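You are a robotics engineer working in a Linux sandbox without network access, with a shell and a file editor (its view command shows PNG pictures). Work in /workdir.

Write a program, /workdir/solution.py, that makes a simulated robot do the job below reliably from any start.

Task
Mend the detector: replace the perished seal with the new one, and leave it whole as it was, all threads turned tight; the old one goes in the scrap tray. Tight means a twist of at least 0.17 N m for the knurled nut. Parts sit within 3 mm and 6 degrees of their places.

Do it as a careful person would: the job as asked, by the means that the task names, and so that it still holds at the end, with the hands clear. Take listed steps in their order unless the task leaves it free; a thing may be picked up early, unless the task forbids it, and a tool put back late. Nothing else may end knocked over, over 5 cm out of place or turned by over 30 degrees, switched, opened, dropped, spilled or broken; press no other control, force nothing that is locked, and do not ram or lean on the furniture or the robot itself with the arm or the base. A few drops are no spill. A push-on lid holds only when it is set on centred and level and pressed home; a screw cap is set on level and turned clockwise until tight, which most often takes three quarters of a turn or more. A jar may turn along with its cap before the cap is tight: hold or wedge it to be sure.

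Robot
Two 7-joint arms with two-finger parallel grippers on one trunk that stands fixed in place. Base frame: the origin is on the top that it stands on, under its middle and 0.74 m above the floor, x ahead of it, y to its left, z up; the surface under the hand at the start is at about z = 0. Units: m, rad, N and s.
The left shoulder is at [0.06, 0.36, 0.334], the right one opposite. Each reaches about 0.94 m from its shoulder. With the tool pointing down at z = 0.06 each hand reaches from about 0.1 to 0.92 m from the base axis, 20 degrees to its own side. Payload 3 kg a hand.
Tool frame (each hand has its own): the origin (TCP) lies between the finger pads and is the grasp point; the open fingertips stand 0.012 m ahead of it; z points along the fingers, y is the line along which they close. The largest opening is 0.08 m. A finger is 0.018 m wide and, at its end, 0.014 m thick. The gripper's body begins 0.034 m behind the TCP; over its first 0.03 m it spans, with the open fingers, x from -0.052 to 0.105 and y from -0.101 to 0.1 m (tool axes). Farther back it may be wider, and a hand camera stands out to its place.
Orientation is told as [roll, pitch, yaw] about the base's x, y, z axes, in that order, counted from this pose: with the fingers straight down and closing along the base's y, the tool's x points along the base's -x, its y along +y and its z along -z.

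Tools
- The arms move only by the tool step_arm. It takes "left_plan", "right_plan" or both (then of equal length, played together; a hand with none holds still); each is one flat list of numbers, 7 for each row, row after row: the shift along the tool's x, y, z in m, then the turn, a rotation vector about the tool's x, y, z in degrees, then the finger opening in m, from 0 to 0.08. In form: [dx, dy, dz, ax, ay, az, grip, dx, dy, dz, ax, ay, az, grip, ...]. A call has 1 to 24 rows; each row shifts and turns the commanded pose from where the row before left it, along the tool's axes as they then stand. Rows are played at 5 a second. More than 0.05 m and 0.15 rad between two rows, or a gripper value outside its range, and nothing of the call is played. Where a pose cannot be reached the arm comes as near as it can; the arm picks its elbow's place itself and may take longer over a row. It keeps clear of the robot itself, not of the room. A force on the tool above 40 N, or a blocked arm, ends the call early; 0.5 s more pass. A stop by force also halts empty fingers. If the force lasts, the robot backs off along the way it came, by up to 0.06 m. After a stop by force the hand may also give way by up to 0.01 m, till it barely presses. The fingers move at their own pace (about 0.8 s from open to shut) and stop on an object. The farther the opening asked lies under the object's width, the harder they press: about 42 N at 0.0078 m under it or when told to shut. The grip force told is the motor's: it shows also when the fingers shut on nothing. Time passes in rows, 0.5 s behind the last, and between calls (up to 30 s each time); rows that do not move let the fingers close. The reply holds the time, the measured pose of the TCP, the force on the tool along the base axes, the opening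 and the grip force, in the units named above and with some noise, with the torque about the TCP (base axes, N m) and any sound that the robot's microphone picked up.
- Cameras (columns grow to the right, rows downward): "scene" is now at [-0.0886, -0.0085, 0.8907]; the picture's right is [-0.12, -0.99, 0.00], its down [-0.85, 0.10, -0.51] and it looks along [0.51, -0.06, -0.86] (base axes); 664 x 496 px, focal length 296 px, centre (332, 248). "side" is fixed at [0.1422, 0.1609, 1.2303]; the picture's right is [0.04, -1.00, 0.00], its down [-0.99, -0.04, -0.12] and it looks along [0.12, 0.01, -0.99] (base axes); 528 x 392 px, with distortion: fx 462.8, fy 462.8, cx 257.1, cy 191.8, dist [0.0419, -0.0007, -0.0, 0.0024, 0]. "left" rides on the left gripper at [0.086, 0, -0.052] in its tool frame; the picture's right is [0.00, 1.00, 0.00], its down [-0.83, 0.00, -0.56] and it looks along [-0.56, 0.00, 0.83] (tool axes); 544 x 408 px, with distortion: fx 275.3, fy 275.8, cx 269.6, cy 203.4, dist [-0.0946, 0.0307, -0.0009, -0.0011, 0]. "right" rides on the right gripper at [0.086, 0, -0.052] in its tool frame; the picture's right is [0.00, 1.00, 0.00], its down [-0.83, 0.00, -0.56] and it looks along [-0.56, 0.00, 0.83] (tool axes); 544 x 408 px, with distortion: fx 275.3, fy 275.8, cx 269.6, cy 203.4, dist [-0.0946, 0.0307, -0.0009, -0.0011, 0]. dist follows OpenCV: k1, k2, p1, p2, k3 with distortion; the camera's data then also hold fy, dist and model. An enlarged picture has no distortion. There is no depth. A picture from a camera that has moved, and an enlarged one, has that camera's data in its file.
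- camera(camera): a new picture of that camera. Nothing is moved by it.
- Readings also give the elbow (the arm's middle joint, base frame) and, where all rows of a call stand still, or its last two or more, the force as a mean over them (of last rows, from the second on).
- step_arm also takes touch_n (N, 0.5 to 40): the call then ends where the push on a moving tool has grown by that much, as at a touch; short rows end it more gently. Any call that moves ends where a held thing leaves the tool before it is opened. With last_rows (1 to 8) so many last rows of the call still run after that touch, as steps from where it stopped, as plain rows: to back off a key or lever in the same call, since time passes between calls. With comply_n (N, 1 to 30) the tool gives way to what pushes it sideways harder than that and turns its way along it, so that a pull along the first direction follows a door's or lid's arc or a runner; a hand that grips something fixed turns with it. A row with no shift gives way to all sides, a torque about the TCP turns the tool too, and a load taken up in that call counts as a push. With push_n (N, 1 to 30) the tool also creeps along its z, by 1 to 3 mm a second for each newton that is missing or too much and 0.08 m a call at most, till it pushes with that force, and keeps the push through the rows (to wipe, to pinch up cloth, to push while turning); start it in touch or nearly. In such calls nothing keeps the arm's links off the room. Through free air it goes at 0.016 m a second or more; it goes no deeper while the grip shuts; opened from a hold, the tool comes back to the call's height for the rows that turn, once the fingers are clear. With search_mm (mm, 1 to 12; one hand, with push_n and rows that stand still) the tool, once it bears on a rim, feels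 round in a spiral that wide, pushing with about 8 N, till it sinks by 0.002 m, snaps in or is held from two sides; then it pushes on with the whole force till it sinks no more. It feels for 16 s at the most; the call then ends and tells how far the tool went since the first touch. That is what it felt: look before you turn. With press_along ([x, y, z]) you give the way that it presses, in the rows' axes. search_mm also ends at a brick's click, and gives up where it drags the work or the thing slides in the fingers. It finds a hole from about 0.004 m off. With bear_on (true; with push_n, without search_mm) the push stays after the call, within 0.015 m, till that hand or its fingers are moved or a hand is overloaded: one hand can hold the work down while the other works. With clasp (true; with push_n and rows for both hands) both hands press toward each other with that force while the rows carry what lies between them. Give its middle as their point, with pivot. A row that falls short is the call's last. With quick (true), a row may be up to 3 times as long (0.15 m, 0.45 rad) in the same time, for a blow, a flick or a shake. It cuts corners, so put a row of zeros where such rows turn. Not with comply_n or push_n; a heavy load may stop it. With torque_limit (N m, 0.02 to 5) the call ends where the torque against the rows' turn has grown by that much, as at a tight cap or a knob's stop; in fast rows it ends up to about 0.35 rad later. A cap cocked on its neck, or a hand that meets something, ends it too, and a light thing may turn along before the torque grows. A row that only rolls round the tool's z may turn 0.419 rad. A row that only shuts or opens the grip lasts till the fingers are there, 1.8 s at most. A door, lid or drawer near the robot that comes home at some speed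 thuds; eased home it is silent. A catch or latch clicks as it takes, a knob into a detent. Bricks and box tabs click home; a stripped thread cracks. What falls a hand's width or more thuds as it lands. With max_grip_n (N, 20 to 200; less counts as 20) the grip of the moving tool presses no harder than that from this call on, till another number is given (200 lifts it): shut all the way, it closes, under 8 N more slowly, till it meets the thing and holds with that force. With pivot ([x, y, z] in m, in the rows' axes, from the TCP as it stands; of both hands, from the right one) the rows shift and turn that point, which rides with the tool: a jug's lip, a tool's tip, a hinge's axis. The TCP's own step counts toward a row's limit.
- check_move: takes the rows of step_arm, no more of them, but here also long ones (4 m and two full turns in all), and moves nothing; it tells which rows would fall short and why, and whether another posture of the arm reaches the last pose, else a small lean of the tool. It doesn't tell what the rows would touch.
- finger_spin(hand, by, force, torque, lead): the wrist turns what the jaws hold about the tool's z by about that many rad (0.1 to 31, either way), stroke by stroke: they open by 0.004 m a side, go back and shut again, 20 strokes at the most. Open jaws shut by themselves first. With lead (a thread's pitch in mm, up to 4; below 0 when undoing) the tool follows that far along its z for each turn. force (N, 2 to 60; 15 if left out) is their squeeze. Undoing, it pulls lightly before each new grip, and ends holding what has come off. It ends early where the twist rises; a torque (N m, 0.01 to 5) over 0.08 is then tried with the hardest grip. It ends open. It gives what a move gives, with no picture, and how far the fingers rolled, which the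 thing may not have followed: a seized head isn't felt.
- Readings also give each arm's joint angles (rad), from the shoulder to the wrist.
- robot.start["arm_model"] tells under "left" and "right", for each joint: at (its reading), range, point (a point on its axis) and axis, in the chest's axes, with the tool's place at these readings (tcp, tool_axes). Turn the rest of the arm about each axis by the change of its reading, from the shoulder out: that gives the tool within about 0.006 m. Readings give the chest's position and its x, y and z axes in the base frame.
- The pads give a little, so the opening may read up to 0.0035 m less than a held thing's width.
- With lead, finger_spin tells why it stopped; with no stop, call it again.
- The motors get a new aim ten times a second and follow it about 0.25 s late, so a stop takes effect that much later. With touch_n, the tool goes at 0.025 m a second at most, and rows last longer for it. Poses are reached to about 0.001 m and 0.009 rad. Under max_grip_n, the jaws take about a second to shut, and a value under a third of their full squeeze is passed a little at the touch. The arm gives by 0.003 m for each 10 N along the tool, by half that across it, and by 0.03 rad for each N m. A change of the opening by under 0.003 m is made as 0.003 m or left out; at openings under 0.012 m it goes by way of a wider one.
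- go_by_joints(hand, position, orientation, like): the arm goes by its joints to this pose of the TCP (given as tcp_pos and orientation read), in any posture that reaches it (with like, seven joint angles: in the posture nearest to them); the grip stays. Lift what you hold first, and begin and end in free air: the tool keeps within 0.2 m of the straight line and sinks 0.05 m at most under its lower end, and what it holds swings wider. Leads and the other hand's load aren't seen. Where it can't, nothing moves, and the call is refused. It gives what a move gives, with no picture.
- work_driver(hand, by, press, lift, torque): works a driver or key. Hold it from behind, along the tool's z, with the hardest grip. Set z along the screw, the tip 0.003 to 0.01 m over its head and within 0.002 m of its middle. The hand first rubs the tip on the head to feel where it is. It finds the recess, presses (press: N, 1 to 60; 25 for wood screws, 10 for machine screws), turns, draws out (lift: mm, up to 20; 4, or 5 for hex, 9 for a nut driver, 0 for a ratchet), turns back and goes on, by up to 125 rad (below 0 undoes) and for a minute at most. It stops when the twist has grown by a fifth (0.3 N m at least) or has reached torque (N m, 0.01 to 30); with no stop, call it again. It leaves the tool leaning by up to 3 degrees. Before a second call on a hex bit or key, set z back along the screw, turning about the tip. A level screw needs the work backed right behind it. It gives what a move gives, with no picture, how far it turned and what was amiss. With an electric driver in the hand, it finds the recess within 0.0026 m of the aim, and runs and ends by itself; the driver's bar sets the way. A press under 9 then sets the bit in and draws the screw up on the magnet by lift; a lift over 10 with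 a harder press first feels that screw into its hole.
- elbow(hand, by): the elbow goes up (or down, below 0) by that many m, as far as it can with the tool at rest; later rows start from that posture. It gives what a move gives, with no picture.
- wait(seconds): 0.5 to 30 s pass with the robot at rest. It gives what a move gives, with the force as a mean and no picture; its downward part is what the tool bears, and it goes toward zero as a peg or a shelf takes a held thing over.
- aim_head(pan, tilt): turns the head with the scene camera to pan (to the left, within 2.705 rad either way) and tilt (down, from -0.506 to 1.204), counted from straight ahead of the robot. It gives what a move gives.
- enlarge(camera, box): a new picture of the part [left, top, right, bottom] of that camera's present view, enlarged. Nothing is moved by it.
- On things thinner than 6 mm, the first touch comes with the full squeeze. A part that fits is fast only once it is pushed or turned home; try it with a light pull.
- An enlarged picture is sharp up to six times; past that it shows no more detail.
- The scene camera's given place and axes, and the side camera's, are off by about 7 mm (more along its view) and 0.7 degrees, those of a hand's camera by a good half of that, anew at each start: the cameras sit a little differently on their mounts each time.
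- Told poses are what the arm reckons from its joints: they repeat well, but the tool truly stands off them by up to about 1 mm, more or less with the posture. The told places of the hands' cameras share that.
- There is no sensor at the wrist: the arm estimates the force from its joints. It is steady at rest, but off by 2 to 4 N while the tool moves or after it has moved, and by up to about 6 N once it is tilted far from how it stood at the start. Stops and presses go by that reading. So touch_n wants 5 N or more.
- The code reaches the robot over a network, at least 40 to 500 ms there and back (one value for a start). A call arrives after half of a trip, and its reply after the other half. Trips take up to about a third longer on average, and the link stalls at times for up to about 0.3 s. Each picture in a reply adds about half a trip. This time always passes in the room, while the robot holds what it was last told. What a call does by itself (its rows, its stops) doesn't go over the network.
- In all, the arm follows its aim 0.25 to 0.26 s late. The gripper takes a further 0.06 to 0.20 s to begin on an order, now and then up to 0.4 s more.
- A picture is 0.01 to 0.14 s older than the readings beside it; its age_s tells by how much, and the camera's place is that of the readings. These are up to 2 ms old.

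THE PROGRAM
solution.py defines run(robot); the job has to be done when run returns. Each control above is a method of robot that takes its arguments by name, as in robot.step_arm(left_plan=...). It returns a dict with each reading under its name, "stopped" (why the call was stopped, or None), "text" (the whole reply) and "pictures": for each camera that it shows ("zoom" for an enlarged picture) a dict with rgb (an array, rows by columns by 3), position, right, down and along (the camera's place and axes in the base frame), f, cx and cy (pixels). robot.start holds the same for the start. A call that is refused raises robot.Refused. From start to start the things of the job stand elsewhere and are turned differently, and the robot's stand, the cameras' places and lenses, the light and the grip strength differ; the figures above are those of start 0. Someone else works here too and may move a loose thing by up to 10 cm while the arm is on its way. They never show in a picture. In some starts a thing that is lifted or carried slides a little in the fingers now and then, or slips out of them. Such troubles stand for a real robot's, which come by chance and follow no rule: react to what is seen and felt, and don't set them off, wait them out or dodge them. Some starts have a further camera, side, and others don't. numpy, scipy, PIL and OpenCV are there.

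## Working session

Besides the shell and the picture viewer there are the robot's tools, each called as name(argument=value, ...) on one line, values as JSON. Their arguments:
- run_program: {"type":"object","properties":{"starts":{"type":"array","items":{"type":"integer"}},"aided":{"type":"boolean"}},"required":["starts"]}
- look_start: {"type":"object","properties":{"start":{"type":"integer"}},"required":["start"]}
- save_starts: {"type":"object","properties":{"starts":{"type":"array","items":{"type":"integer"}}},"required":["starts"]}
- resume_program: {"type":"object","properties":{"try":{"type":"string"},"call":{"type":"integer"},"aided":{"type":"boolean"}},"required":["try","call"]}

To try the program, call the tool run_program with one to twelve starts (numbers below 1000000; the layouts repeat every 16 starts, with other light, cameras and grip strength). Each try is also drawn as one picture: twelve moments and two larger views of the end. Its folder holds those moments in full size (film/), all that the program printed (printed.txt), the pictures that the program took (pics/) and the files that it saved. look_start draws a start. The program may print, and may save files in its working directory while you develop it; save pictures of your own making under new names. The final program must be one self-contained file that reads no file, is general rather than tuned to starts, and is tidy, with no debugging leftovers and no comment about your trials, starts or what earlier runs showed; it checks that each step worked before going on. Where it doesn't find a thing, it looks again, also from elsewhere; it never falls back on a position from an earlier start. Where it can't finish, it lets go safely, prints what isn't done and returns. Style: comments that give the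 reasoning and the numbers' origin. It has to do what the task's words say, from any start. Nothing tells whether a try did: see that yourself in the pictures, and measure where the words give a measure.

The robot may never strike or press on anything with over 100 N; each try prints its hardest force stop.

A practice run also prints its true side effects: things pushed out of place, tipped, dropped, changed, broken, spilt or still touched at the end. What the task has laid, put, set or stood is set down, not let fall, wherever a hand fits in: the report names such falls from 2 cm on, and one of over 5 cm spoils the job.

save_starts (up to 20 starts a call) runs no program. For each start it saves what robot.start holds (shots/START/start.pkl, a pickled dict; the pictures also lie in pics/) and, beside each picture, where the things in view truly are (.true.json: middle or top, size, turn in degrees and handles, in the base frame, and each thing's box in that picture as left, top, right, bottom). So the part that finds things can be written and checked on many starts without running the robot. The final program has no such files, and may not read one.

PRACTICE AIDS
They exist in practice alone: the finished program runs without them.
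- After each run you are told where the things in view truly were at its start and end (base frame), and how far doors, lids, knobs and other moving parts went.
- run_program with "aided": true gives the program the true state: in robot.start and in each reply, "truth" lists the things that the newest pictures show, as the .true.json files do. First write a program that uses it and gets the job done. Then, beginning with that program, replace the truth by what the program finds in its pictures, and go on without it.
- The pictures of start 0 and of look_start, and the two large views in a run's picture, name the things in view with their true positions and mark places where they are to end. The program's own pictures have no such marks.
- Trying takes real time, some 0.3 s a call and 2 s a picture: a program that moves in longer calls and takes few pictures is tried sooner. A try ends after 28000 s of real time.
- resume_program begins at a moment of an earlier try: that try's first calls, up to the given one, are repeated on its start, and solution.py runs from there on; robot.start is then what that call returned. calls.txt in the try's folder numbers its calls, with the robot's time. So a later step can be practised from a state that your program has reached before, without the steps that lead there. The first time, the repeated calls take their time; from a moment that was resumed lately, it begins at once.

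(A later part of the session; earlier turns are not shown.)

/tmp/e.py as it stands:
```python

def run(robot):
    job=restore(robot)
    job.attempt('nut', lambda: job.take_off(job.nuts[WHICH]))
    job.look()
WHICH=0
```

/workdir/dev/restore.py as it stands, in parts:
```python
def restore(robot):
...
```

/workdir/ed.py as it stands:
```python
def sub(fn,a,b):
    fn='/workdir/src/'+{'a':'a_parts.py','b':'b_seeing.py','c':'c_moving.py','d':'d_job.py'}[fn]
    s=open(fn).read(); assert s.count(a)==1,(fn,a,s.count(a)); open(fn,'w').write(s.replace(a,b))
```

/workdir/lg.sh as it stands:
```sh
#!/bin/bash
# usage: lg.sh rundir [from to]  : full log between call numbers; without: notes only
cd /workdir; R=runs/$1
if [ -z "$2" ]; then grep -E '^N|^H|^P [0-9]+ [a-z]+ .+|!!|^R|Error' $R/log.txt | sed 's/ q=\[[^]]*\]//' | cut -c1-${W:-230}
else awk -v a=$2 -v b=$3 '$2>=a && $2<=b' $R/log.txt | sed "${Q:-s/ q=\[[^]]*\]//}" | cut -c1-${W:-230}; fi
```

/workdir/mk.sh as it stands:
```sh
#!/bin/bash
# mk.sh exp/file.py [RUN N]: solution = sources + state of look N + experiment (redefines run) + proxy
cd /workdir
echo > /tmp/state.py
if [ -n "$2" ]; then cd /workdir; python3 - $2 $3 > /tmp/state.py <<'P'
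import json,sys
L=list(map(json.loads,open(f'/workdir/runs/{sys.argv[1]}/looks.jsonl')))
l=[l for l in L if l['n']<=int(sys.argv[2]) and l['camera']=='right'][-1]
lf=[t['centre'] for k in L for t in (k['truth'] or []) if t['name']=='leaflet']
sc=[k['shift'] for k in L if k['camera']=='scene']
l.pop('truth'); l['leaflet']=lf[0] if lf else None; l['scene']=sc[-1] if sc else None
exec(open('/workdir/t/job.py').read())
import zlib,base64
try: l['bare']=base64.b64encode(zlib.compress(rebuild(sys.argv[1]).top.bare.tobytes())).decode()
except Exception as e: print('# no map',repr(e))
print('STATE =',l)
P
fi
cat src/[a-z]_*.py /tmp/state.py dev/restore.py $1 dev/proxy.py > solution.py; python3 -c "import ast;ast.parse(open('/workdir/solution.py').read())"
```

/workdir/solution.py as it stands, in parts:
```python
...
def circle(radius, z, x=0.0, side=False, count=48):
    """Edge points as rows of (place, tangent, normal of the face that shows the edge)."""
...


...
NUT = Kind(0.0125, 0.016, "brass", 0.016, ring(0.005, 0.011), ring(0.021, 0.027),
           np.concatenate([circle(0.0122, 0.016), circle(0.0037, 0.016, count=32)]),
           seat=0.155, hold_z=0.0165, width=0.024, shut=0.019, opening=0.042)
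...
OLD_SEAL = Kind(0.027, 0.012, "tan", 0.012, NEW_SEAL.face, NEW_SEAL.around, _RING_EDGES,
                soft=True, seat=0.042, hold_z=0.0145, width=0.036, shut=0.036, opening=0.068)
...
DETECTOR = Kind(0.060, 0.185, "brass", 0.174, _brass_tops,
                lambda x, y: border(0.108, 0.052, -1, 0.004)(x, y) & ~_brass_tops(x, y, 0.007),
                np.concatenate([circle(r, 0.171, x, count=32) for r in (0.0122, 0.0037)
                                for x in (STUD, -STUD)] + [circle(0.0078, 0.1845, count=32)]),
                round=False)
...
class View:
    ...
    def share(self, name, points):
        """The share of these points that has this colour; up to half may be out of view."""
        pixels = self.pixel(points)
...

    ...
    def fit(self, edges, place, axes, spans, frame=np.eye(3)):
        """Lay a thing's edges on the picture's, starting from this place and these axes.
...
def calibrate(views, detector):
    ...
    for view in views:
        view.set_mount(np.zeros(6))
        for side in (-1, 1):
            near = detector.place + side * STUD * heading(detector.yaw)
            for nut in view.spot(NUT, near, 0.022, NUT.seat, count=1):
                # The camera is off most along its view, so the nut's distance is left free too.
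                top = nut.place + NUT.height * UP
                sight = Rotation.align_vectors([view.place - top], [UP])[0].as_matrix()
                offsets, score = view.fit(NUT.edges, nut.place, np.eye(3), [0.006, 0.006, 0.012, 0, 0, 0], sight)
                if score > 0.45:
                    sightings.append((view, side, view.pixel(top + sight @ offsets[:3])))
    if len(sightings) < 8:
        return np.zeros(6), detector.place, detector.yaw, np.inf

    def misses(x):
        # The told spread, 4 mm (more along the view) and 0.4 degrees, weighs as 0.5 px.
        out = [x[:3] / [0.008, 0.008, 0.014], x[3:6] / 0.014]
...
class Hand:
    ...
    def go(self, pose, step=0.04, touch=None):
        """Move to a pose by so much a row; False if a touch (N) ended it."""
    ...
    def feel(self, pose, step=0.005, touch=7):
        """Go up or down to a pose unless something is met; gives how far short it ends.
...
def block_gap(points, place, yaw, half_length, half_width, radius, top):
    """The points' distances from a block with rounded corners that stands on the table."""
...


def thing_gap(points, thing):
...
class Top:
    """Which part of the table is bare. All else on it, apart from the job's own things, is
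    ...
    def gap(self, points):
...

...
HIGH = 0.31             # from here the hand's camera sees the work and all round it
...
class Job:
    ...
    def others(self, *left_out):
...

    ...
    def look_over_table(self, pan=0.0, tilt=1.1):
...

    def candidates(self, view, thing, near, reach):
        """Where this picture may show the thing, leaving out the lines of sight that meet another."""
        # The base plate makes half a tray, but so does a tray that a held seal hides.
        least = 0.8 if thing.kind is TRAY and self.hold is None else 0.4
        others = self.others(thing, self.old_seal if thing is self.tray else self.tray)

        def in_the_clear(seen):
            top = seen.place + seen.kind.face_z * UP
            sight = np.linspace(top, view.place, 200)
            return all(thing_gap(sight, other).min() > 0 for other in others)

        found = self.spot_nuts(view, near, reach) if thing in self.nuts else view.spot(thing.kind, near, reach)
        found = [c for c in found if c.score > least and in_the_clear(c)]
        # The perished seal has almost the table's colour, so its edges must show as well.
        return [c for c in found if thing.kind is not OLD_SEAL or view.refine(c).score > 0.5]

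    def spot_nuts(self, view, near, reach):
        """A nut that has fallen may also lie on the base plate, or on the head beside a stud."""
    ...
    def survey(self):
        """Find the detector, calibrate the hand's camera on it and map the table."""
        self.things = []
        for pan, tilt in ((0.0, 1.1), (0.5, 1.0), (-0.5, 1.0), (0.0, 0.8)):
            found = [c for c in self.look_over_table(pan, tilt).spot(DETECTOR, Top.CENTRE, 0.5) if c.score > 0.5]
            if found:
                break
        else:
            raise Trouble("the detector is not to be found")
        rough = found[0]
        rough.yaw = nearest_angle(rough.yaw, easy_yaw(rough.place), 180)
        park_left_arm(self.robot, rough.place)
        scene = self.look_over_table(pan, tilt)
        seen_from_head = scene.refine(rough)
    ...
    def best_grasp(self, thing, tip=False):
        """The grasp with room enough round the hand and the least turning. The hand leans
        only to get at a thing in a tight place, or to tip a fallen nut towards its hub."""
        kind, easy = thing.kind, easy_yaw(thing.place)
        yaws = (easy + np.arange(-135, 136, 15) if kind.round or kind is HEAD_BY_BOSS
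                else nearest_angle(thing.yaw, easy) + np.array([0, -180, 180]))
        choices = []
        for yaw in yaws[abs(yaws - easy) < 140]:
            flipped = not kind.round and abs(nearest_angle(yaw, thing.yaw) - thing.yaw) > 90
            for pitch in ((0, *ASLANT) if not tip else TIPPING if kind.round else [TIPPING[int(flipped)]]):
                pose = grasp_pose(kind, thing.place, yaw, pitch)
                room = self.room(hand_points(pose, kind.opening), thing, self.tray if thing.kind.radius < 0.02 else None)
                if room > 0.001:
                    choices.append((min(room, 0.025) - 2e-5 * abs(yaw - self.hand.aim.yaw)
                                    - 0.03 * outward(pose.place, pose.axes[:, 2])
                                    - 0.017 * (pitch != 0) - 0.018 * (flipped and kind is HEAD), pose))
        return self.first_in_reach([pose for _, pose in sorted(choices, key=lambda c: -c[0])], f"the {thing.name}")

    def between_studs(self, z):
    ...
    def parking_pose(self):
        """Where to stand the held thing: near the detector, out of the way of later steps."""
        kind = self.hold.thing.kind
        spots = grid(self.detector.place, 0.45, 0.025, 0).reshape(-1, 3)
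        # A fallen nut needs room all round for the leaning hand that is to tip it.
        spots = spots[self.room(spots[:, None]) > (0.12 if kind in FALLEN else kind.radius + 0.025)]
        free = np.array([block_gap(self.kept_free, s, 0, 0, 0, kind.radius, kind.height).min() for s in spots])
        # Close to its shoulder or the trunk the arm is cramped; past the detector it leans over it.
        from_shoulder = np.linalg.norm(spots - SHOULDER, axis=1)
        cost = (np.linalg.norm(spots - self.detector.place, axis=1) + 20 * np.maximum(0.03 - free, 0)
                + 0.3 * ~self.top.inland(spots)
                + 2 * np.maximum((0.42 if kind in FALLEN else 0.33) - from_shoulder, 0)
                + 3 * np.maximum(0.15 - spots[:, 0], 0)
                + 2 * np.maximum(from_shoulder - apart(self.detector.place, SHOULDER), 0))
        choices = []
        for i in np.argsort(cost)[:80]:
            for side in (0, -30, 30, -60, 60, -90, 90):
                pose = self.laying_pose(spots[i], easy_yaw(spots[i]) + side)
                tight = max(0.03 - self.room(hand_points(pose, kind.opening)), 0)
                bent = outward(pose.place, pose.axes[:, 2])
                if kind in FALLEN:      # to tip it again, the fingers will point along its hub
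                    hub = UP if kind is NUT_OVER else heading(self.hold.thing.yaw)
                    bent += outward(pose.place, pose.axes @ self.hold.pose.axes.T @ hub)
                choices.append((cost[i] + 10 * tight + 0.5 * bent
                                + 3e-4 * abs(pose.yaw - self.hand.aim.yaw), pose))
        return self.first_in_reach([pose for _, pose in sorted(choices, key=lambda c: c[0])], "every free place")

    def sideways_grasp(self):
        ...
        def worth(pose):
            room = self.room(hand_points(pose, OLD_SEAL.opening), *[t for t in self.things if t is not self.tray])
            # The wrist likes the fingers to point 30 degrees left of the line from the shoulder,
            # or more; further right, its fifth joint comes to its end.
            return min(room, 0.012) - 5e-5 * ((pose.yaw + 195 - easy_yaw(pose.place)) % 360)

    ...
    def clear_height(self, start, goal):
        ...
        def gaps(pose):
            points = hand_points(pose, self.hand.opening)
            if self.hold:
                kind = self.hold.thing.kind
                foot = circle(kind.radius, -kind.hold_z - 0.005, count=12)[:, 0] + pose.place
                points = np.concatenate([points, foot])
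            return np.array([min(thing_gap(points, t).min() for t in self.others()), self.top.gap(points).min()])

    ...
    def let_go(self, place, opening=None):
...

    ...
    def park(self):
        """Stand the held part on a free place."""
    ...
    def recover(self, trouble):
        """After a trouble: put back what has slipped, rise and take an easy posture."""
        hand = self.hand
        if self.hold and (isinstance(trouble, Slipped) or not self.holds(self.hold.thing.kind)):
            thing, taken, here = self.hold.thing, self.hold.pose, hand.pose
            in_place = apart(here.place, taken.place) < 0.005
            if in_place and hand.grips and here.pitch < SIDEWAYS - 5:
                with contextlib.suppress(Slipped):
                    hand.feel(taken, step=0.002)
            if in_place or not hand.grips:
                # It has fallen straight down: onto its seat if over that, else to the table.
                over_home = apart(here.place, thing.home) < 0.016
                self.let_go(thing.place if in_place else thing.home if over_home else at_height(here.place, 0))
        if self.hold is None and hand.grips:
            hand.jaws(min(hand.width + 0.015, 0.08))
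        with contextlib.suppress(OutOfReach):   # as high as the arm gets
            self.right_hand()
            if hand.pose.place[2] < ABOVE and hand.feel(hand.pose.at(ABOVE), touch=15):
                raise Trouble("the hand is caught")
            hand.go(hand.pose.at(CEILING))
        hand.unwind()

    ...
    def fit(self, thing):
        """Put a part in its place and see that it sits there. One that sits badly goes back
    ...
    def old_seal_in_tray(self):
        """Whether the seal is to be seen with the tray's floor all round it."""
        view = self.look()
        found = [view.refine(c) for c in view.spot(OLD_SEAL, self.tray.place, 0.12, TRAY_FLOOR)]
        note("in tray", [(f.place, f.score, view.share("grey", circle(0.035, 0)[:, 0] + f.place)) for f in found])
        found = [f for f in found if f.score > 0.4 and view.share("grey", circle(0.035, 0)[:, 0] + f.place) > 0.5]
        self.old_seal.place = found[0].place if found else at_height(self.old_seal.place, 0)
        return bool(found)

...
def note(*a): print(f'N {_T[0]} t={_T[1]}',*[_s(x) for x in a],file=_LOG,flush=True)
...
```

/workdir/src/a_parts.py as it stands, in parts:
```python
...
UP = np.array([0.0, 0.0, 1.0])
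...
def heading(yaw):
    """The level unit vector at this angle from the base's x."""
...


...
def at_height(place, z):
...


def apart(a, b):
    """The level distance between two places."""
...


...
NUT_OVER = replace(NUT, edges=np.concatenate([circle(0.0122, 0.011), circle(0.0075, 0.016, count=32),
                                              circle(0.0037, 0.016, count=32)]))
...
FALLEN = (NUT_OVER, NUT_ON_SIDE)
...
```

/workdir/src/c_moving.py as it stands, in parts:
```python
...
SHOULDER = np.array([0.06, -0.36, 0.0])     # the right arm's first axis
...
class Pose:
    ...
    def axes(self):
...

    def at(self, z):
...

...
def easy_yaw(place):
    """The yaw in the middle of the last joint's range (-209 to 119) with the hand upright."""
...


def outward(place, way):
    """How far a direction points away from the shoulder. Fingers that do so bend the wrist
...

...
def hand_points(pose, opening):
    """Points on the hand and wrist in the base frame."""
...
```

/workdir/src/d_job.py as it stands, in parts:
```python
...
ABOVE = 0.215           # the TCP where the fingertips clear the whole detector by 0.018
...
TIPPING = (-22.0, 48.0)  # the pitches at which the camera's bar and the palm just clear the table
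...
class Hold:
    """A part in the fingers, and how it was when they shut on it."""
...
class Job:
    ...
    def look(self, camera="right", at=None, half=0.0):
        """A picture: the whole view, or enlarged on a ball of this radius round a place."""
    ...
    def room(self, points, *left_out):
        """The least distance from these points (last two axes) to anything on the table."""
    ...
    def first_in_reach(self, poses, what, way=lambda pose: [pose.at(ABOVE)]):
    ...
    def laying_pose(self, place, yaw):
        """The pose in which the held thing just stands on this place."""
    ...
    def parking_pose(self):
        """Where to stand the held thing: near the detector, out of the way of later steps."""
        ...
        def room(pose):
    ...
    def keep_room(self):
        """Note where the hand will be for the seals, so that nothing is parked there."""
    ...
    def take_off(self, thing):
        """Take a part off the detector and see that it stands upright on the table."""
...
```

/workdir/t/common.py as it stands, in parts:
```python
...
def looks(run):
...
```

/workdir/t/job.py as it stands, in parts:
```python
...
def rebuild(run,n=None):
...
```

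```bash
cd /workdir; python3 - <<'P'
from ed import sub
sub('d','''        choices = []
        for i in np.argsort(cost)[:80]:
            for side in (0, -30, 30, -60, 60, -90, 90):
                pose = self.laying_pose(spots[i], easy_yaw(spots[i]) + side)
                tight = max(0.03 - self.room(hand_points(pose, kind.opening)), 0)
                bent = outward(pose.place, pose.axes[:, 2])
                if kind in FALLEN:      # to tip it again, the fingers will point along its hub
                    hub = UP if kind is NUT_OVER else heading(self.hold.thing.yaw)
                    bent += outward(pose.place, pose.axes @ self.hold.pose.axes.T @ hub)
                choices.append((cost[i] + 10 * tight + 0.5 * bent
                                + 3e-4 * abs(pose.yaw - self.hand.aim.yaw), pose))
        return self.first_in_reach([pose for _, pose in sorted(choices, key=lambda c: c[0])], "every free place")
''','''
        def tips(pose):
            """A fallen nut may have to be tipped again from there, either way."""
            return [Pose(pose.place, pose.yaw, pitch) for pitch in TIPPING if kind in FALLEN]

        def awkward(pose):
            tight = max(0.03 - self.room(hand_points(pose, kind.opening)), 0)
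            return 10 * tight + 0.5 * outward(pose)

        choices = []
        for i in np.argsort(cost)[:120 if kind in FALLEN else 80]:
            for side in (0, -30, 30, -60, 60, -90, 90):
                pose = self.laying_pose(spots[i], easy_yaw(spots[i]) + side)
                choices.append((cost[i] + sum(awkward(p) for p in [pose, *tips(pose)])
                                + 3e-4 * abs(pose.yaw - self.hand.aim.yaw), pose))
        return self.first_in_reach([pose for _, pose in sorted(choices, key=lambda c: c[0])],
                                   "every free place", lambda pose: [pose.at(ABOVE), *tips(pose)])
''')
sub('d','''        # A fallen nut needs room all round for the leaning hand that is to tip it.
        spots = spots[self.room(spots[:, None]) > (0.12 if''','''        # A fallen nut needs room all round for the leaning hand.
        spots = spots[self.room(spots[:, None]) > (0.1 if''')
sub('d','0.03 * outward(pose.place, pose.axes[:, 2])','0.03 * outward(pose)')
sub('c','''def outward(place, way):
    """How far a direction points away from the shoulder. Fingers that do so bend the wrist
    backwards, which it can by 33 degrees only."""
    line = at_height(place - SHOULDER, 0)
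    return max(way @ line / np.linalg.norm(line), 0)
''','''def outward(pose):
    """How far the fingers point away from the shoulder. That bends the wrist backwards,
    which it can by 33 degrees only."""
    line = at_height(pose.place - SHOULDER, 0)
    return max(pose.axes[:, 2] @ line / np.linalg.norm(line), 0)
''')
P
cat > /tmp/chk.py <<'P'
exec(open('/workdir/t/job.py').read())
for run in sorted(glob.glob('/workdir/runs/064_*'))+['/080_start21','/080_start39']:
    run=run.split('/')[-1]
    L=looks(run)
    for n in ([l['n'] for l in L if l['held']=='knurled nut'][i] for i in (1,-1)):
        job=rebuild(run,n); job.keep_room() if n<150 else setattr(job,'kept_free',np.array([[9.,9,9]])); l=[l for l in L if l['n']==n][-1]
        job.hand.aim=Pose(np.array(l['place']),*l['angles']); nut=job.nuts[1]; nut.kind=NUT_OVER; job.hold=Hold(nut,Pose(np.zeros(3),90,-22),.024)
        t=time.time(); p=job.parking_pose(); dt=time.time()-t
        T=[Pose(p.place,p.yaw,q) for q in TIPPING]
        print(run,n,p.place[:2],'r %.2f'%apart(p.place,SHOULDER),'yaw-b',round(p.yaw-easy_yaw(p.place)+45),'room',np.round([job.room(hand_points(q,.042)) for q in T],3).tolist(),'out',np.round([outward(q) for q in T],2),'%.1fs'%dt)
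P
python3 /tmp/chk.py
```

```text
064_start52 108 [ 0.56 -0.29] r 0.51 yaw-b 75 room [0.077, 0.034] out [0.1 0. ] 2.2s
064_start52 318 [ 0.23 -0.06] r 0.35 yaw-b 45 room [0.04, 0.036] out [0.26 0.  ] 2.2s
064_start60 107 [0.13 0.14] r 0.51 yaw-b 75 room [0.035, 0.032] out [0.1 0. ] 2.2s
064_start60 312 [0.13 0.14] r 0.51 yaw-b 75 room [0.035, 0.032] out [0.1 0. ] 2.1s
064_start61 107 [0.41 0.22] r 0.68 yaw-b 75 room [0.03, 0.03] out [0.1 0. ] 2.1s
064_start61 336 [0.41 0.22] r 0.68 yaw-b 75 room [0.03, 0.03] out [0.1 0. ] 2.1s
064_start62 108 [ 0.41 -0.01] r 0.49 yaw-b 75 room [0.095, 0.031] out [0.1 0. ] 2.1s
064_start62 316 [ 0.38 -0.01] r 0.48 yaw-b 75 room [0.089, 0.033] out [0.1 0. ] 2.1s
064_start63 110 [ 0.48 -0.11] r 0.49 yaw-b 75 room [0.049, 0.037] out [0.1 0. ] 2.1s
064_start63 336 [ 0.48 -0.11] r 0.49 yaw-b 75 room [0.038, 0.037] out [0.1 0. ] 2.1s
064_start64 109 [ 0.56 -0.03] r 0.60 yaw-b 75 room [0.047, 0.034] out [0.1 0. ] 2.1s
064_start64 311 [ 0.31 -0.08] r 0.37 yaw-b 75 room [0.036, 0.044] out [0.1 0. ] 2.1s
064_start65 106 [ 0.43 -0.08] r 0.46 yaw-b 75 room [0.053, 0.033] out [0.1 0. ] 2.1s
064_start65 305 [ 0.41 -0.08] r 0.44 yaw-b 75 room [0.039, 0.029] out [0.1 0. ] 2.1s
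064_start66 106 [ 0.41 -0.01] r 0.49 yaw-b 75 room [0.072, 0.032] out [0.1 0. ] 2.0s
064_start66 312 [ 0.36 -0.04] r 0.44 yaw-b 75 room [0.03, 0.033] out [0.1 0. ] 2.0s
064_start67 107 [0.13 0.14] r 0.51 yaw-b 75 room [0.035, 0.032] out [0.1 0. ] 2.0s
064_start67 311 [0.13 0.14] r 0.51 yaw-b 75 room [0.035, 0.032] out [0.1 0. ] 2.0s
064_start68 106 [ 0.56 -0.29] r 0.51 yaw-b 75 room [0.072, 0.034] out [0.1 0. ] 2.0s
064_start68 306 [ 0.24 -0.06] r 0.35 yaw-b 45 room [0.04, 0.037] out [0.26 0.  ] 2.0s
064_start69 108 [ 0.48 -0.11] r 0.49 yaw-b 75 room [0.093, 0.037] out [0.1 0. ] 2.0s
064_start69 312 [ 0.48 -0.11] r 0.49 yaw-b 75 room [0.09, 0.037] out [0.1 0. ] 2.1s
064_start70 108 [ 0.59 -0.14] r 0.57 yaw-b 75 room [0.03, 0.033] out [0.1 0. ] 2.1s
064_start70 316 [ 0.49 -0.01] r 0.55 yaw-b -45 room [0.031, 0.051] out [0.26 0.  ] 2.1s
080_start21 109 [ 0.44 -0.13] r 0.44 yaw-b 75 room [0.072, 0.03] out [0.1 0. ] 2.1s
080_start21 381 [0.14 0.14] r 0.51 yaw-b 75 room [0.035, 0.033] out [0.1 0. ] 2.1s
080_start39 97 [ 0.48 -0.28] r 0.43 yaw-b 75 room [0.08, 0.031] out [0.1 0. ] 2.1s
080_start39 505 [ 0.48 -0.28] r 0.43 yaw-b 75 room [0.081, 0.033] out [0.1 0. ] 2.1s
```

```bash
cd /workdir; cat > exp/e22.py <<'P'

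def run(robot):
    job=restore(robot)
    try: job.take_off(job.nuts[WHICH])
    except Trouble as t: print(t)
    job.look()
P
(cat exp/e22.py; echo WHICH=0) > /tmp/e.py; ./mk.sh /tmp/e.py 080_start21 400
```

```text
(no output)
```

resume_program(try="runs/080_start21", call=400, aided=true)

```text
start 21: the program ran to its end; ended at 813 s after 86 calls; force stops 0; side effects: none; picture: runs/084_start21/film.png
truly, at the start (base frame, m): detector float middle [0.335, 0.14, 0.073], turned -90.0 degrees; seal middle [0.201, 0.096, 0.006], turned -109.0 degrees; sight tube middle [0.335, 0.14, 0.094], turned -90.0 degrees; vent head middle [0.335, 0.14, 0.164], turned -90.0 degrees; knurled nut middle [0.335, 0.181, 0.163], turned -90.0 degrees; knurled nut middle [0.335, 0.099, 0.163], turned -90.0 degrees; perished seal middle [0.335, 0.14, 0.048], turned -90.0 degrees; scrap tray top [0.238, -0.081, 0.004], turned -129.0 degrees; leaflet middle [0.543, 0.429, 0.133], turned -90.0 degrees
truly, at the end (base frame, m): detector float middle [0.336, 0.139, 0.073], turned -90.0 degrees; seal middle [0.335, 0.14, 0.048], turned -100.0 degrees; sight tube middle [0.335, 0.139, 0.094], turned -15.0 degrees; vent head middle [0.335, 0.14, 0.164], turned -90.0 degrees; knurled nut middle [0.335, 0.181, 0.163], turned 12.0 degrees; knurled nut middle [0.462, -0.111, 0.008], turned 122.0 degrees; perished seal middle [0.245, -0.085, 0.01], turned -84.0 degrees; scrap tray top [0.238, -0.081, 0.004], turned -129.0 degrees; scrap tray middle [0.238, -0.081, 0.011], turned -129.0 degrees
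```

```bash
cd /workdir; W=150 ./lg.sh 084_start21 | grep -E '^[NH]|nut|!!' | grep -v moved | head -30; grep -c '^c' runs/084_start21/log.txt
```

```text
P 1 right float[336 139 73] seal[335 140 48] tube[335 139 94] head[335 140 164]y-90 nut[335 181 163] nut[395 -198 8]t180 old[245 -85 10] tray[238 -81 
N 5 t=697.4 sits knurled nut [ 1.8401 -1.6439  0.    ] 0 0.206 0
N 12 t=703.2 search knurled nut (([ 0.3946 -0.1916  0.    ] 0.9997954) ([ 0.3937 -0.1984  0.    ] 0.98455787))
N 19 t=717.4 close knurled nut [ 0.3946 -0.1916  0.    ] (([ 0.3963 -0.198   0.    ] 0 0.8268 OVER) ([ 0.3891 -0.1985  0.    ] 107.3 0.5698 SIDE))
P 32 right nut[454 -105 221]t110
H 32 knurled nut [-5.8 0.1 -2.4] tilt 110 w 23.5
N 32 t=737.6 park knurled nut [ 0.4602 -0.1099  0.0165] 137
N 35 t=743.8 above knurled nut 0.0012
P 41 right nut[457 -108 13]t90
P 43 right nut[437 -20 13]t90
N 43 t=751.6 close knurled nut [ 0.4602 -0.1099  0.    ] ()
N 46 t=755.7 sits knurled nut [ 1.1099 -7.5669  0.    ] 0 0.1704 0
N 53 t=762.2 search knurled nut (([ 0.4367 -0.0209  0.    ] 0.82160014) ([ 0.4375 -0.0234  0.    ] 0.82848686))
N 60 t=775.3 close knurled nut [ 0.4375 -0.0234  0.    ] (([ 0.4397 -0.0222  0.    ] 129.4 0.8611 SIDE) ([ 0.4397 -0.0222  0.    ] 129.1 0.8427 SIDE))
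P 73 right nut[458 -108 219]t23
H 73 knurled nut [-0.5 0.3 1.8] tilt 23 w 23.7
N 73 t=798.6 park knurled nut [ 0.4602 -0.1099  0.0165] 137
N 76 t=804.9 above knurled nut 0.0004
P 82 right nut[462 -111 8]
N 84 t=812.2 close knurled nut [ 0.4602 -0.1099  0.    ] (([ 0.462  -0.1106  0.    ] 0 0.75 ))
2
```

```bash
cd /workdir; python3 - <<'P'
from ed import sub
sub('d','''            except (Trouble, self.robot.Refused) as trouble:
                print(f"{what}: {trouble}")
                note("TROUBLE", trouble)
                self.look()
''','''            except (Trouble, self.robot.Refused, ValueError) as trouble:    # the last: a useless picture
                print(f"{what}: {trouble}")
                note("TROUBLE", trouble, self.look() and "")
''')
sub('d','''        with contextlib.suppress(Trouble, self.robot.Refused):
            if self.hold:
                self.park()
            self.hand.go(self.hand.pose.at(HIGH), step=0.02, touch=15)
''','''        hand = self.hand
        with contextlib.suppress(Trouble, self.robot.Refused, ValueError):
            if self.hold:
                self.park()
        with contextlib.suppress(Trouble, self.robot.Refused):
            if self.hold:               # no free place was reached: onto whatever is under the hand
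                hand.feel(hand.pose.at(self.hold.thing.kind.hold_z))
                self.let_go(at_height(hand.pose.place, 0))
            hand.feel(hand.pose.at(HIGH), touch=15)
''')
P
cat > final.sh <<'E'
#!/bin/bash
cd /workdir; cat src/[a-z]_*.py | grep -v '^ *note(' > solution.py
python3 - <<'P'
import ast,collections
s=open('/workdir/solution.py').read(); t=ast.parse(s)
used=collections.Counter()
for n in ast.walk(t):
    if isinstance(n,ast.Name) and isinstance(n.ctx,ast.Load): used[n.id]+=1
    if isinstance(n,ast.Attribute) and isinstance(n.ctx,ast.Load): used[n.attr]+=1
for n in ast.walk(t):
    if isinstance(n,(ast.FunctionDef,ast.ClassDef)) and not used[n.name] and not n.name.startswith('__') and n.name!='run': print('unused def',n.name)
    if isinstance(n,ast.Attribute) and isinstance(n.ctx,ast.Store) and not used[n.attr]: print('unused attr',n.attr)
    if isinstance(n,ast.alias) and not used[n.asname or n.name]: print('unused import',n.name)
    if isinstance(n,ast.FunctionDef):
        st={x.id for x in ast.walk(n) if isinstance(x,ast.Name) and isinstance(x.ctx,ast.Store)}|{a.arg for a in n.args.args}
        ld={x.id for x in ast.walk(n) if isinstance(x,ast.Name) and isinstance(x.ctx,ast.Load)}
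        if st-ld-{'_','self'}: print('unused local',n.name,st-ld-{'_','self'})
for n in t.body:
    if isinstance(n,ast.Assign):
        for x in ast.walk(n):
            if isinstance(x,ast.Name) and isinstance(x.ctx,ast.Store) and not used[x.id]: print('unused const',x.id)
print('note' in used, len(s.split('\n')),'lines')
for i,l in enumerate(s.split('\n')):
    if len(l)>110: print(i+1,len(l),l.strip()[:60])
P
E
chmod +x final.sh; ./final.sh
```

```text
False 1761 lines
384 113 offsets, score = view.fit(NUT.edges, nut.place, np.eye(3), [
840 111 found = self.spot_nuts(view, near, reach) if thing in self.n
977 113 found = [c for c in self.look_over_table(pan, tilt).spot(DET
1057 121 room = self.room(hand_points(pose, kind.opening), thing, sel
1062 115 return self.first_in_reach([pose for _, pose in sorted(choic
1086 111 free = np.array([block_gap(self.kept_free, s, 0, 0, 0, kind.
1122 114 room = self.room(hand_points(pose, OLD_SEAL.opening), *[t fo
1181 113 return np.array([min(thing_gap(points, t).min() for t in sel
1315 111 self.let_go(thing.place if in_place else thing.home if over_
1627 114 found = [f for f in found if f.score > 0.4 and view.share("g
```

```bash
cd /workdir; python3 - <<'P'
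from ed import sub
sub('b','''                offsets, score = view.fit(NUT.edges, nut.place, np.eye(3), [0.006, 0.006, 0.012, 0, 0, 0], sight)''','''                offsets, score = view.fit(NUT.edges, nut.place, np.eye(3),
                                          [0.006, 0.006, 0.012, 0, 0, 0], sight)''')
sub('d','''        found = self.spot_nuts(view, near, reach) if thing in self.nuts else view.spot(thing.kind, near, reach)
''','''        found = (self.spot_nuts(view, near, reach) if thing in self.nuts
                 else view.spot(thing.kind, near, reach))
''')
sub('d','''            found = [c for c in self.look_over_table(pan, tilt).spot(DETECTOR, Top.CENTRE, 0.5) if c.score > 0.5]
''','''            view = self.look_over_table(pan, tilt)
            found = [c for c in view.spot(DETECTOR, Top.CENTRE, 0.5) if c.score > 0.5]
''')
sub('d','''                room = self.room(hand_points(pose, kind.opening), thing, self.tray if thing.kind.radius < 0.02 else None)
''','''                room = self.room(hand_points(pose, kind.opening), *left_out)
''')
sub('d','''        choices = []
        for yaw in yaws[abs(yaws - easy) < 140]:''','''        left_out = (thing, self.tray) if thing in self.nuts else (thing,)   # a nut may lie in the tray
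        choices = []
        for yaw in yaws[abs(yaws - easy) < 140]:''')
sub('d','''        return self.first_in_reach([pose for _, pose in sorted(choices, key=lambda c: -c[0])], f"the {thing.name}")''','''        return self.first_in_reach([pose for _, pose in sorted(choices, key=lambda c: -c[0])],
                                   f"the {thing.name}")''')
sub('d','''        free = np.array([block_gap(self.kept_free, s, 0, 0, 0, kind.radius, kind.height).min() for s in spots])''','''        free = np.array([block_gap(self.kept_free, spot, 0, 0, 0, kind.radius, kind.height).min()
                         for spot in spots])''')
sub('d','''            room = self.room(hand_points(pose, OLD_SEAL.opening), *[t for t in self.things if t is not self.tray])''','''            room = self.room(hand_points(pose, OLD_SEAL.opening), *self.others(self.tray))''')
sub('d','''            return np.array([min(thing_gap(points, t).min() for t in self.others()), self.top.gap(points).min()])''','''            return min(thing_gap(points, t).min() for t in self.others()), self.top.gap(points).min()''')
sub('d','''                self.let_go(thing.place if in_place else thing.home if over_home else at_height(here.place, 0))''','''                under = thing.home if over_home else at_height(here.place, 0)
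                self.let_go(thing.place if in_place else under)''')
sub('d','''                over_home = apart(here.place, thing.home) < 0.016
                under = thing.home if over_home else at_height(here.place, 0)''','''                under = thing.home if apart(here.place, thing.home) < 0.016 else at_height(here.place, 0)''')
sub('d','''        found = [f for f in found if f.score > 0.4 and view.share("grey", circle(0.035, 0)[:, 0] + f.place) > 0.5]''','''        found = [f for f in found
                 if f.score > 0.4 and view.share("grey", circle(0.035, 0)[:, 0] + f.place) > 0.5]''')
P
./final.sh; cp solution.py /tmp/final_v1.py
```

```text
False 1768 lines
```

run_program(starts=[71,72,73,74,75,76,77,78,79,80,81,82])

```text
start 71: the program ran to its end; ended at 826 s after 424 calls; force stops 0; side effects: none; picture: runs/085_start71/film.png
truly, at the start (base frame, m): detector float middle [0.235, 0.09, 0.073], turned -90.0 degrees; seal middle [0.319, 0.058, 0.006], turned 2.0 degrees; sight tube middle [0.235, 0.09, 0.094], turned -90.0 degrees; vent head middle [0.235, 0.09, 0.164], turned -90.0 degrees; knurled nut middle [0.235, 0.131, 0.163], turned -90.0 degrees; knurled nut middle [0.235, 0.049, 0.163], turned -90.0 degrees; perished seal middle [0.235, 0.09, 0.048], turned -90.0 degrees; scrap tray top [0.356, -0.121, 0.004], turned 94.0 degrees; leaflet middle [0.468, 0.362, 0.133], turned -89.0 degrees
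truly, at the end (base frame, m): detector float middle [0.236, 0.089, 0.073], turned -89.0 degrees; seal middle [0.235, 0.091, 0.048], turned -28.0 degrees; sight tube middle [0.235, 0.089, 0.094], turned -74.0 degrees; vent head middle [0.235, 0.09, 0.164], turned -90.0 degrees; knurled nut middle [0.235, 0.131, 0.163], turned 78.0 degrees; knurled nut middle [0.235, 0.049, 0.163], turned 32.0 degrees; perished seal middle [0.357, -0.12, 0.01], turned -129.0 degrees; scrap tray top [0.356, -0.121, 0.004], turned 94.0 degrees; scrap tray middle [0.356, -0.121, 0.011], turned 94.0 degrees; leaflet middle [0.468, 0.362, 0.133], turned -89.0 degrees
Done: the new seal is in, the perished one in the scrap tray, and both nuts are tight.

start 72: the program ran to its end; ended at 730 s after 385 calls; force stops 0; side effects: none; picture: runs/085_start72/film.png
truly, at the start (base frame, m): detector float middle [0.285, 0.19, 0.073], turned -90.0 degrees; seal middle [0.359, -0.008, 0.006], turned -118.0 degrees; sight tube middle [0.285, 0.19, 0.094], turned -90.0 degrees; vent head middle [0.285, 0.19, 0.164], turned -90.0 degrees; knurled nut middle [0.285, 0.231, 0.163], turned -90.0 degrees; knurled nut middle [0.285, 0.149, 0.163], turned -90.0 degrees; perished seal middle [0.285, 0.19, 0.048], turned -90.0 degrees; scrap tray top [0.211, -0.176, 0.004], turned -86.0 degrees; leaflet middle [0.54, 0.568, 0.133], turned -84.0 degrees
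truly, at the end (base frame, m): detector float middle [0.285, 0.19, 0.073], turned -90.0 degrees; seal middle [0.285, 0.19, 0.048], turned -162.0 degrees; sight tube middle [0.285, 0.19, 0.094], turned -105.0 degrees; vent head middle [0.285, 0.19, 0.164], turned -90.0 degrees; knurled nut middle [0.285, 0.231, 0.163], turned 93.0 degrees; knurled nut middle [0.285, 0.149, 0.163], turned 67.0 degrees; perished seal middle [0.211, -0.175, 0.01], turned -40.0 degrees; scrap tray top [0.211, -0.176, 0.004], turned -86.0 degrees; leaflet middle [0.54, 0.568, 0.133], turned -84.0 degrees
Done: the new seal is in, the perished one in the scrap tray, and both nuts are tight.

start 73: the program ran to its end; ended at 721 s after 380 calls; force stops 0; side effects: none; picture: runs/085_start73/film.png
truly, at the start (base frame, m): seal middle [0.167, -0.024, 0.006], turned -51.0 degrees; sight tube middle [0.135, 0.14, 0.094], turned -90.0 degrees; vent head middle [0.135, 0.14, 0.164], turned -90.0 degrees; knurled nut middle [0.135, 0.181, 0.163], turned -90.0 degrees; knurled nut middle [0.135, 0.099, 0.163], turned -90.0 degrees; perished seal middle [0.135, 0.14, 0.048], turned -90.0 degrees; scrap tray top [0.166, -0.179, 0.004], turned -68.0 degrees; leaflet middle [0.364, 0.443, 0.133], turned -107.0 degrees
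truly, at the end (base frame, m): seal middle [0.135, 0.141, 0.048], turned -38.0 degrees; sight tube middle [0.135, 0.139, 0.094], turned -87.0 degrees; vent head middle [0.135, 0.14, 0.164], turned -90.0 degrees; knurled nut middle [0.135, 0.181, 0.163], turned 96.0 degrees; knurled nut middle [0.135, 0.099, 0.163], turned 68.0 degrees; perished seal middle [0.167, -0.179, 0.01], turned -23.0 degrees; scrap tray top [0.166, -0.179, 0.004], turned -68.0 degrees; door lever middle [0.622, 1.012, 0.281], turned to -0.0 degrees (shut 0.0, open 40.0); leaflet middle [0.364, 0.443, 0.133], turned -107.0 degrees; scrap tray middle [0.166, -0.179, 0.011], turned -68.0 degrees
truly, parts that move: door lever turns from 0 (shut) to 40 (open) degrees: -0 at the start, -0 to -0 on the way, -0 at the end
Done: the new seal is in, the perished one in the scrap tray, and both nuts are tight.

start 74: the program ran to its end; ended at 862 s after 392 calls; force stops 0; side effects: none; picture: runs/085_start74/film.png
truly, at the start (base frame, m): detector float middle [0.335, 0.14, 0.073], turned -90.0 degrees; seal middle [0.436, 0.147, 0.006], turned -113.0 degrees; sight tube middle [0.335, 0.14, 0.094], turned -90.0 degrees; vent head middle [0.335, 0.14, 0.164], turned -90.0 degrees; knurled nut middle [0.335, 0.181, 0.163], turned -90.0 degrees; knurled nut middle [0.335, 0.099, 0.163], turned -90.0 degrees; perished seal middle [0.335, 0.14, 0.048], turned -90.0 degrees; scrap tray top [0.394, -0.249, 0.004], turned -51.0 degrees; leaflet middle [0.606, 0.392, 0.133], turned -94.0 degrees
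truly, at the end (base frame, m): detector float middle [0.336, 0.139, 0.073], turned -89.0 degrees; seal middle [0.335, 0.14, 0.048], turned -157.0 degrees; sight tube middle [0.335, 0.14, 0.094], turned -57.0 degrees; vent head middle [0.335, 0.14, 0.164], turned -90.0 degrees; knurled nut middle [0.335, 0.181, 0.163], turned 175.0 degrees; knurled nut middle [0.335, 0.099, 0.163], turned 10.0 degrees; perished seal middle [0.393, -0.249, 0.01], turned -97.0 degrees; scrap tray top [0.394, -0.249, 0.004], turned -51.0 degrees; leaflet middle [0.606, 0.392, 0.133], turned -94.0 degrees
Done: the new seal is in, the perished one in the scrap tray, and both nuts are tight.

start 75: the program ran to its end; ended at 761 s after 393 calls; force stops 0; side effects: none; picture: runs/085_start75/film.png
truly, at the start (base frame, m): detector float middle [0.285, 0.19, 0.073], turned -90.0 degrees; seal middle [0.31, 0.001, 0.006], turned 46.0 degrees; sight tube middle [0.285, 0.19, 0.094], turned -90.0 degrees; vent head middle [0.285, 0.19, 0.164], turned -90.0 degrees; knurled nut middle [0.285, 0.231, 0.163], turned -90.0 degrees; knurled nut middle [0.285, 0.149, 0.163], turned -90.0 degrees; perished seal middle [0.285, 0.19, 0.048], turned -90.0 degrees; scrap tray top [0.302, -0.199, 0.004], turned -58.0 degrees; leaflet middle [0.5, 0.508, 0.133], turned -101.0 degrees
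truly, at the end (base frame, m): detector float middle [0.286, 0.189, 0.073], turned -90.0 degrees; seal middle [0.285, 0.19, 0.048], turned 28.0 degrees; sight tube middle [0.284, 0.19, 0.094], turned -75.0 degrees; vent head middle [0.285, 0.189, 0.164], turned -90.0 degrees; knurled nut middle [0.285, 0.231, 0.163], turned 78.0 degrees; knurled nut middle [0.285, 0.149, 0.163], turned 143.0 degrees; perished seal middle [0.302, -0.199, 0.01], turned -103.0 degrees; scrap tray top [0.302, -0.199, 0.004], turned -58.0 degrees; leaflet middle [0.5, 0.508, 0.133], turned -101.0 degrees
Done: the new seal is in, the perished one in the scrap tray, and both nuts are tight.

start 76: the program ran to its end; ended at 788 s after 389 calls; force stops 0; side effects: none; picture: runs/085_start76/film.png
truly, at the start (base frame, m): detector float middle [0.335, 0.14, 0.073], turned -90.0 degrees; seal middle [0.255, -0.049, 0.006], turned 125.0 degrees; sight tube middle [0.335, 0.14, 0.094], turned -90.0 degrees; vent head middle [0.335, 0.14, 0.164], turned -90.0 degrees; knurled nut middle [0.335, 0.181, 0.163], turned -90.0 degrees; knurled nut middle [0.335, 0.099, 0.163], turned -90.0 degrees; perished seal middle [0.335, 0.14, 0.048], turned -90.0 degrees; scrap tray top [0.247, -0.201, 0.004], turned -54.0 degrees; leaflet middle [0.599, 0.376, 0.133], turned -95.0 degrees
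truly, at the end (base frame, m): detector float middle [0.335, 0.139, 0.073], turned -90.0 degrees; seal middle [0.335, 0.14, 0.048], turned 119.0 degrees; sight tube middle [0.334, 0.14, 0.094], turned -90.0 degrees; vent head middle [0.335, 0.14, 0.164], turned -89.0 degrees; knurled nut middle [0.335, 0.181, 0.163], turned 150.0 degrees; knurled nut middle [0.335, 0.099, 0.163], turned 114.0 degrees; perished seal middle [0.249, -0.208, 0.01], turned -100.0 degrees; scrap tray top [0.247, -0.201, 0.004], turned -54.0 degrees; leaflet middle [0.599, 0.376, 0.133], turned -95.0 degrees
Done: the new seal is in, the perished one in the scrap tray, and both nuts are tight.

start 77: the program ran to its end; ended at 822 s after 396 calls; force stops 0; side effects: none; picture: runs/085_start77/film.png
truly, at the start (base frame, m): seal middle [0.299, -0.038, 0.006], turned -156.0 degrees; sight tube middle [0.265, 0.074, 0.094], turned -135.0 degrees; vent head middle [0.265, 0.074, 0.164], turned -135.0 degrees; knurled nut middle [0.294, 0.103, 0.163], turned -135.0 degrees; knurled nut middle [0.236, 0.045, 0.163], turned -135.0 degrees; perished seal middle [0.265, 0.074, 0.048], turned -135.0 degrees; scrap tray top [0.138, -0.086, 0.004], turned -148.0 degrees; leaflet middle [0.614, 0.025, 0.133], turned -135.0 degrees
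truly, at the end (base frame, m): seal middle [0.265, 0.074, 0.048], turned 160.0 degrees; sight tube middle [0.265, 0.073, 0.094], turned -120.0 degrees; vent head middle [0.265, 0.074, 0.164], turned -135.0 degrees; knurled nut middle [0.294, 0.103, 0.163], turned 178.0 degrees; knurled nut middle [0.236, 0.045, 0.163], turned 7.0 degrees; perished seal middle [0.137, -0.085, 0.01], turned 170.0 degrees; scrap tray top [0.138, -0.086, 0.004], turned -148.0 degrees; scrap tray middle [0.138, -0.086, 0.011], turned -148.0 degrees; leaflet middle [0.614, 0.025, 0.133], turned -135.0 degrees
Done: the new seal is in, the perished one in the scrap tray, and both nuts are tight.

start 78: the program ran to its end; ended at 816 s after 402 calls; force stops 0; side effects: none; picture: runs/085_start78/film.png
truly, at the start (base frame, m): detector float middle [0.185, 0.19, 0.073], turned -90.0 degrees; seal middle [0.288, 0.078, 0.006], turned 22.0 degrees; sight tube middle [0.185, 0.19, 0.094], turned -90.0 degrees; vent head middle [0.185, 0.19, 0.164], turned -90.0 degrees; knurled nut middle [0.185, 0.231, 0.163], turned -90.0 degrees; knurled nut middle [0.185, 0.149, 0.163], turned -90.0 degrees; perished seal middle [0.185, 0.19, 0.048], turned -90.0 degrees; scrap tray top [0.16, -0.17, 0.004], turned -126.0 degrees; leaflet middle [0.448, 0.422, 0.133], turned -81.0 degrees
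truly, at the end (base frame, m): detector float middle [0.185, 0.189, 0.073], turned -90.0 degrees; seal middle [0.185, 0.19, 0.048], turned 48.0 degrees; sight tube middle [0.185, 0.19, 0.094], turned -80.0 degrees; vent head middle [0.184, 0.19, 0.164], turned -90.0 degrees; knurled nut middle [0.185, 0.231, 0.163], turned -27.0 degrees; knurled nut middle [0.185, 0.149, 0.163], turned -4.0 degrees; perished seal middle [0.165, -0.165, 0.01], turned 9.0 degrees; scrap tray top [0.16, -0.17, 0.004], turned -126.0 degrees; leaflet middle [0.448, 0.422, 0.133], turned -81.0 degrees; door lever middle [0.672, 1.061, 0.281], turned to -0.0 degrees (shut 0.0, open 40.0)
truly, parts that move: door lever turns from 0 (shut) to 40 (open) degrees: -0 at the start, -0 to -0 on the way, -0 at the end
sight tube off: the sight tube has slipped
Done: the new seal is in, the perished one in the scrap tray, and both nuts are tight.

start 79: the program ran to its end; ended at 818 s after 388 calls; force stops 0; side effects: none; picture: runs/085_start79/film.png
truly, at the start (base frame, m): detector float middle [0.335, 0.14, 0.073], turned -90.0 degrees; seal middle [0.139, 0.008, 0.006], turned -134.0 degrees; sight tube middle [0.335, 0.14, 0.094], turned -90.0 degrees; vent head middle [0.335, 0.14, 0.164], turned -90.0 degrees; knurled nut middle [0.335, 0.181, 0.163], turned -90.0 degrees; knurled nut middle [0.335, 0.099, 0.163], turned -90.0 degrees; perished seal middle [0.335, 0.14, 0.048], turned -90.0 degrees; scrap tray top [0.291, -0.192, 0.004], turned -57.0 degrees; leaflet middle [0.507, 0.492, 0.133], turned -72.0 degrees
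truly, at the end (base frame, m): detector float middle [0.336, 0.139, 0.073], turned -90.0 degrees; seal middle [0.335, 0.14, 0.048], turned -143.0 degrees; sight tube middle [0.335, 0.139, 0.094], turned -120.0 degrees; vent head middle [0.335, 0.14, 0.164], turned -90.0 degrees; knurled nut middle [0.335, 0.181, 0.163], turned 91.0 degrees; knurled nut middle [0.335, 0.099, 0.163], turned 26.0 degrees; perished seal middle [0.288, -0.194, 0.01], turned -98.0 degrees; scrap tray top [0.291, -0.192, 0.004], turned -57.0 degrees; leaflet middle [0.507, 0.492, 0.133], turned -72.0 degrees
Done: the new seal is in, the perished one in the scrap tray, and both nuts are tight.

start 80: the program ran to its end; ended at 854 s after 383 calls; force stops 0; side effects: none; picture: runs/085_start80/film.png
truly, at the start (base frame, m): detector float middle [0.335, 0.14, 0.073], turned -90.0 degrees; seal middle [0.379, -0.017, 0.006], turned -127.0 degrees; sight tube middle [0.335, 0.14, 0.094], turned -90.0 degrees; vent head middle [0.335, 0.14, 0.164], turned -90.0 degrees; knurled nut middle [0.335, 0.181, 0.163], turned -90.0 degrees; knurled nut middle [0.335, 0.099, 0.163], turned -90.0 degrees; perished seal middle [0.335, 0.14, 0.048], turned -90.0 degrees; scrap tray top [0.459, -0.23, 0.004], turned -122.0 degrees; leaflet middle [0.572, 0.515, 0.133], turned -81.0 degrees; scrap tray middle [0.459, -0.23, 0.011], turned -122.0 degrees
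truly, at the end (base frame, m): detector float middle [0.336, 0.139, 0.073], turned -90.0 degrees; seal middle [0.335, 0.139, 0.048], turned -152.0 degrees; sight tube middle [0.335, 0.139, 0.094], turned -89.0 degrees; vent head middle [0.336, 0.14, 0.164], turned -90.0 degrees; knurled nut middle [0.335, 0.181, 0.163], turned 102.0 degrees; knurled nut middle [0.335, 0.099, 0.163], turned 50.0 degrees; perished seal middle [0.459, -0.23, 0.01], turned -75.0 degrees; scrap tray top [0.459, -0.23, 0.004], turned -122.0 degrees; leaflet middle [0.572, 0.515, 0.133], turned -81.0 degrees
Done: the new seal is in, the perished one in the scrap tray, and both nuts are tight.

start 81: the program ran to its end; ended at 1412 s after 639 calls; force stops 0; side effects: none; picture: runs/085_start81/film.png
truly, at the start (base frame, m): detector float middle [0.235, 0.14, 0.073], turned -90.0 degrees; seal middle [0.188, -0.008, 0.006], turned 86.0 degrees; sight tube middle [0.235, 0.14, 0.094], turned -90.0 degrees; vent head middle [0.235, 0.14, 0.164], turned -90.0 degrees; knurled nut middle [0.235, 0.181, 0.163], turned -90.0 degrees; knurled nut middle [0.235, 0.099, 0.163], turned -90.0 degrees; perished seal middle [0.235, 0.14, 0.048], turned -90.0 degrees; scrap tray top [0.252, -0.234, 0.004], turned -127.0 degrees; leaflet middle [0.501, 0.371, 0.133], turned -82.0 degrees
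truly, at the end (base frame, m): detector float middle [0.234, 0.14, 0.073], turned -91.0 degrees; seal middle [0.235, 0.14, 0.048], turned 63.0 degrees; sight tube middle [0.235, 0.139, 0.094], turned -90.0 degrees; vent head middle [0.236, 0.14, 0.164], turned -90.0 degrees; knurled nut middle [0.235, 0.181, 0.163], turned -41.0 degrees; knurled nut middle [0.235, 0.099, 0.163], turned 38.0 degrees; perished seal middle [0.255, -0.243, 0.01], turned -91.0 degrees; scrap tray top [0.252, -0.234, 0.004], turned -127.0 degrees; leaflet middle [0.501, 0.371, 0.133], turned -82.0 degrees
second nut off: a part has slipped out of the fingers
perished seal into the scrap tray: a part has slipped out of the fingers
perished seal into the scrap tray: the perished seal does not come up
perished seal into the scrap tray: the perished seal does not come up
perished seal into the scrap tray: the perished seal does not come up
perished seal into the scrap tray: the perished seal does not come up
Done: the new seal is in, the perished one in the scrap tray, and both nuts are tight.

start 82: the program ran to its end; ended at 807 s after 394 calls; force stops 0; side effects: none; picture: runs/085_start82/film.png
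truly, at the start (base frame, m): seal middle [0.247, 0.027, 0.006], turned -32.0 degrees; sight tube middle [0.185, 0.19, 0.094], turned -90.0 degrees; vent head middle [0.185, 0.19, 0.164], turned -90.0 degrees; knurled nut middle [0.185, 0.231, 0.163], turned -90.0 degrees; knurled nut middle [0.185, 0.149, 0.163], turned -90.0 degrees; perished seal middle [0.185, 0.19, 0.048], turned -90.0 degrees; scrap tray top [0.235, -0.208, 0.004], turned -103.0 degrees; leaflet middle [0.391, 0.514, 0.133], turned -89.0 degrees
truly, at the end (base frame, m): detector float middle [0.185, 0.19, 0.073], turned -90.0 degrees; seal middle [0.185, 0.191, 0.048], turned -58.0 degrees; sight tube middle [0.185, 0.189, 0.094], turned -79.0 degrees; vent head middle [0.186, 0.191, 0.164], turned -90.0 degrees; knurled nut middle [0.185, 0.231, 0.163], turned 69.0 degrees; knurled nut middle [0.185, 0.149, 0.163], turned -69.0 degrees; perished seal middle [0.236, -0.208, 0.01], turned -59.0 degrees; scrap tray top [0.235, -0.208, 0.004], turned -103.0 degrees; leaflet middle [0.391, 0.514, 0.133], turned -89.0 degrees
Done: the new seal is in, the perished one in the scrap tray, and both nuts are tight.
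```

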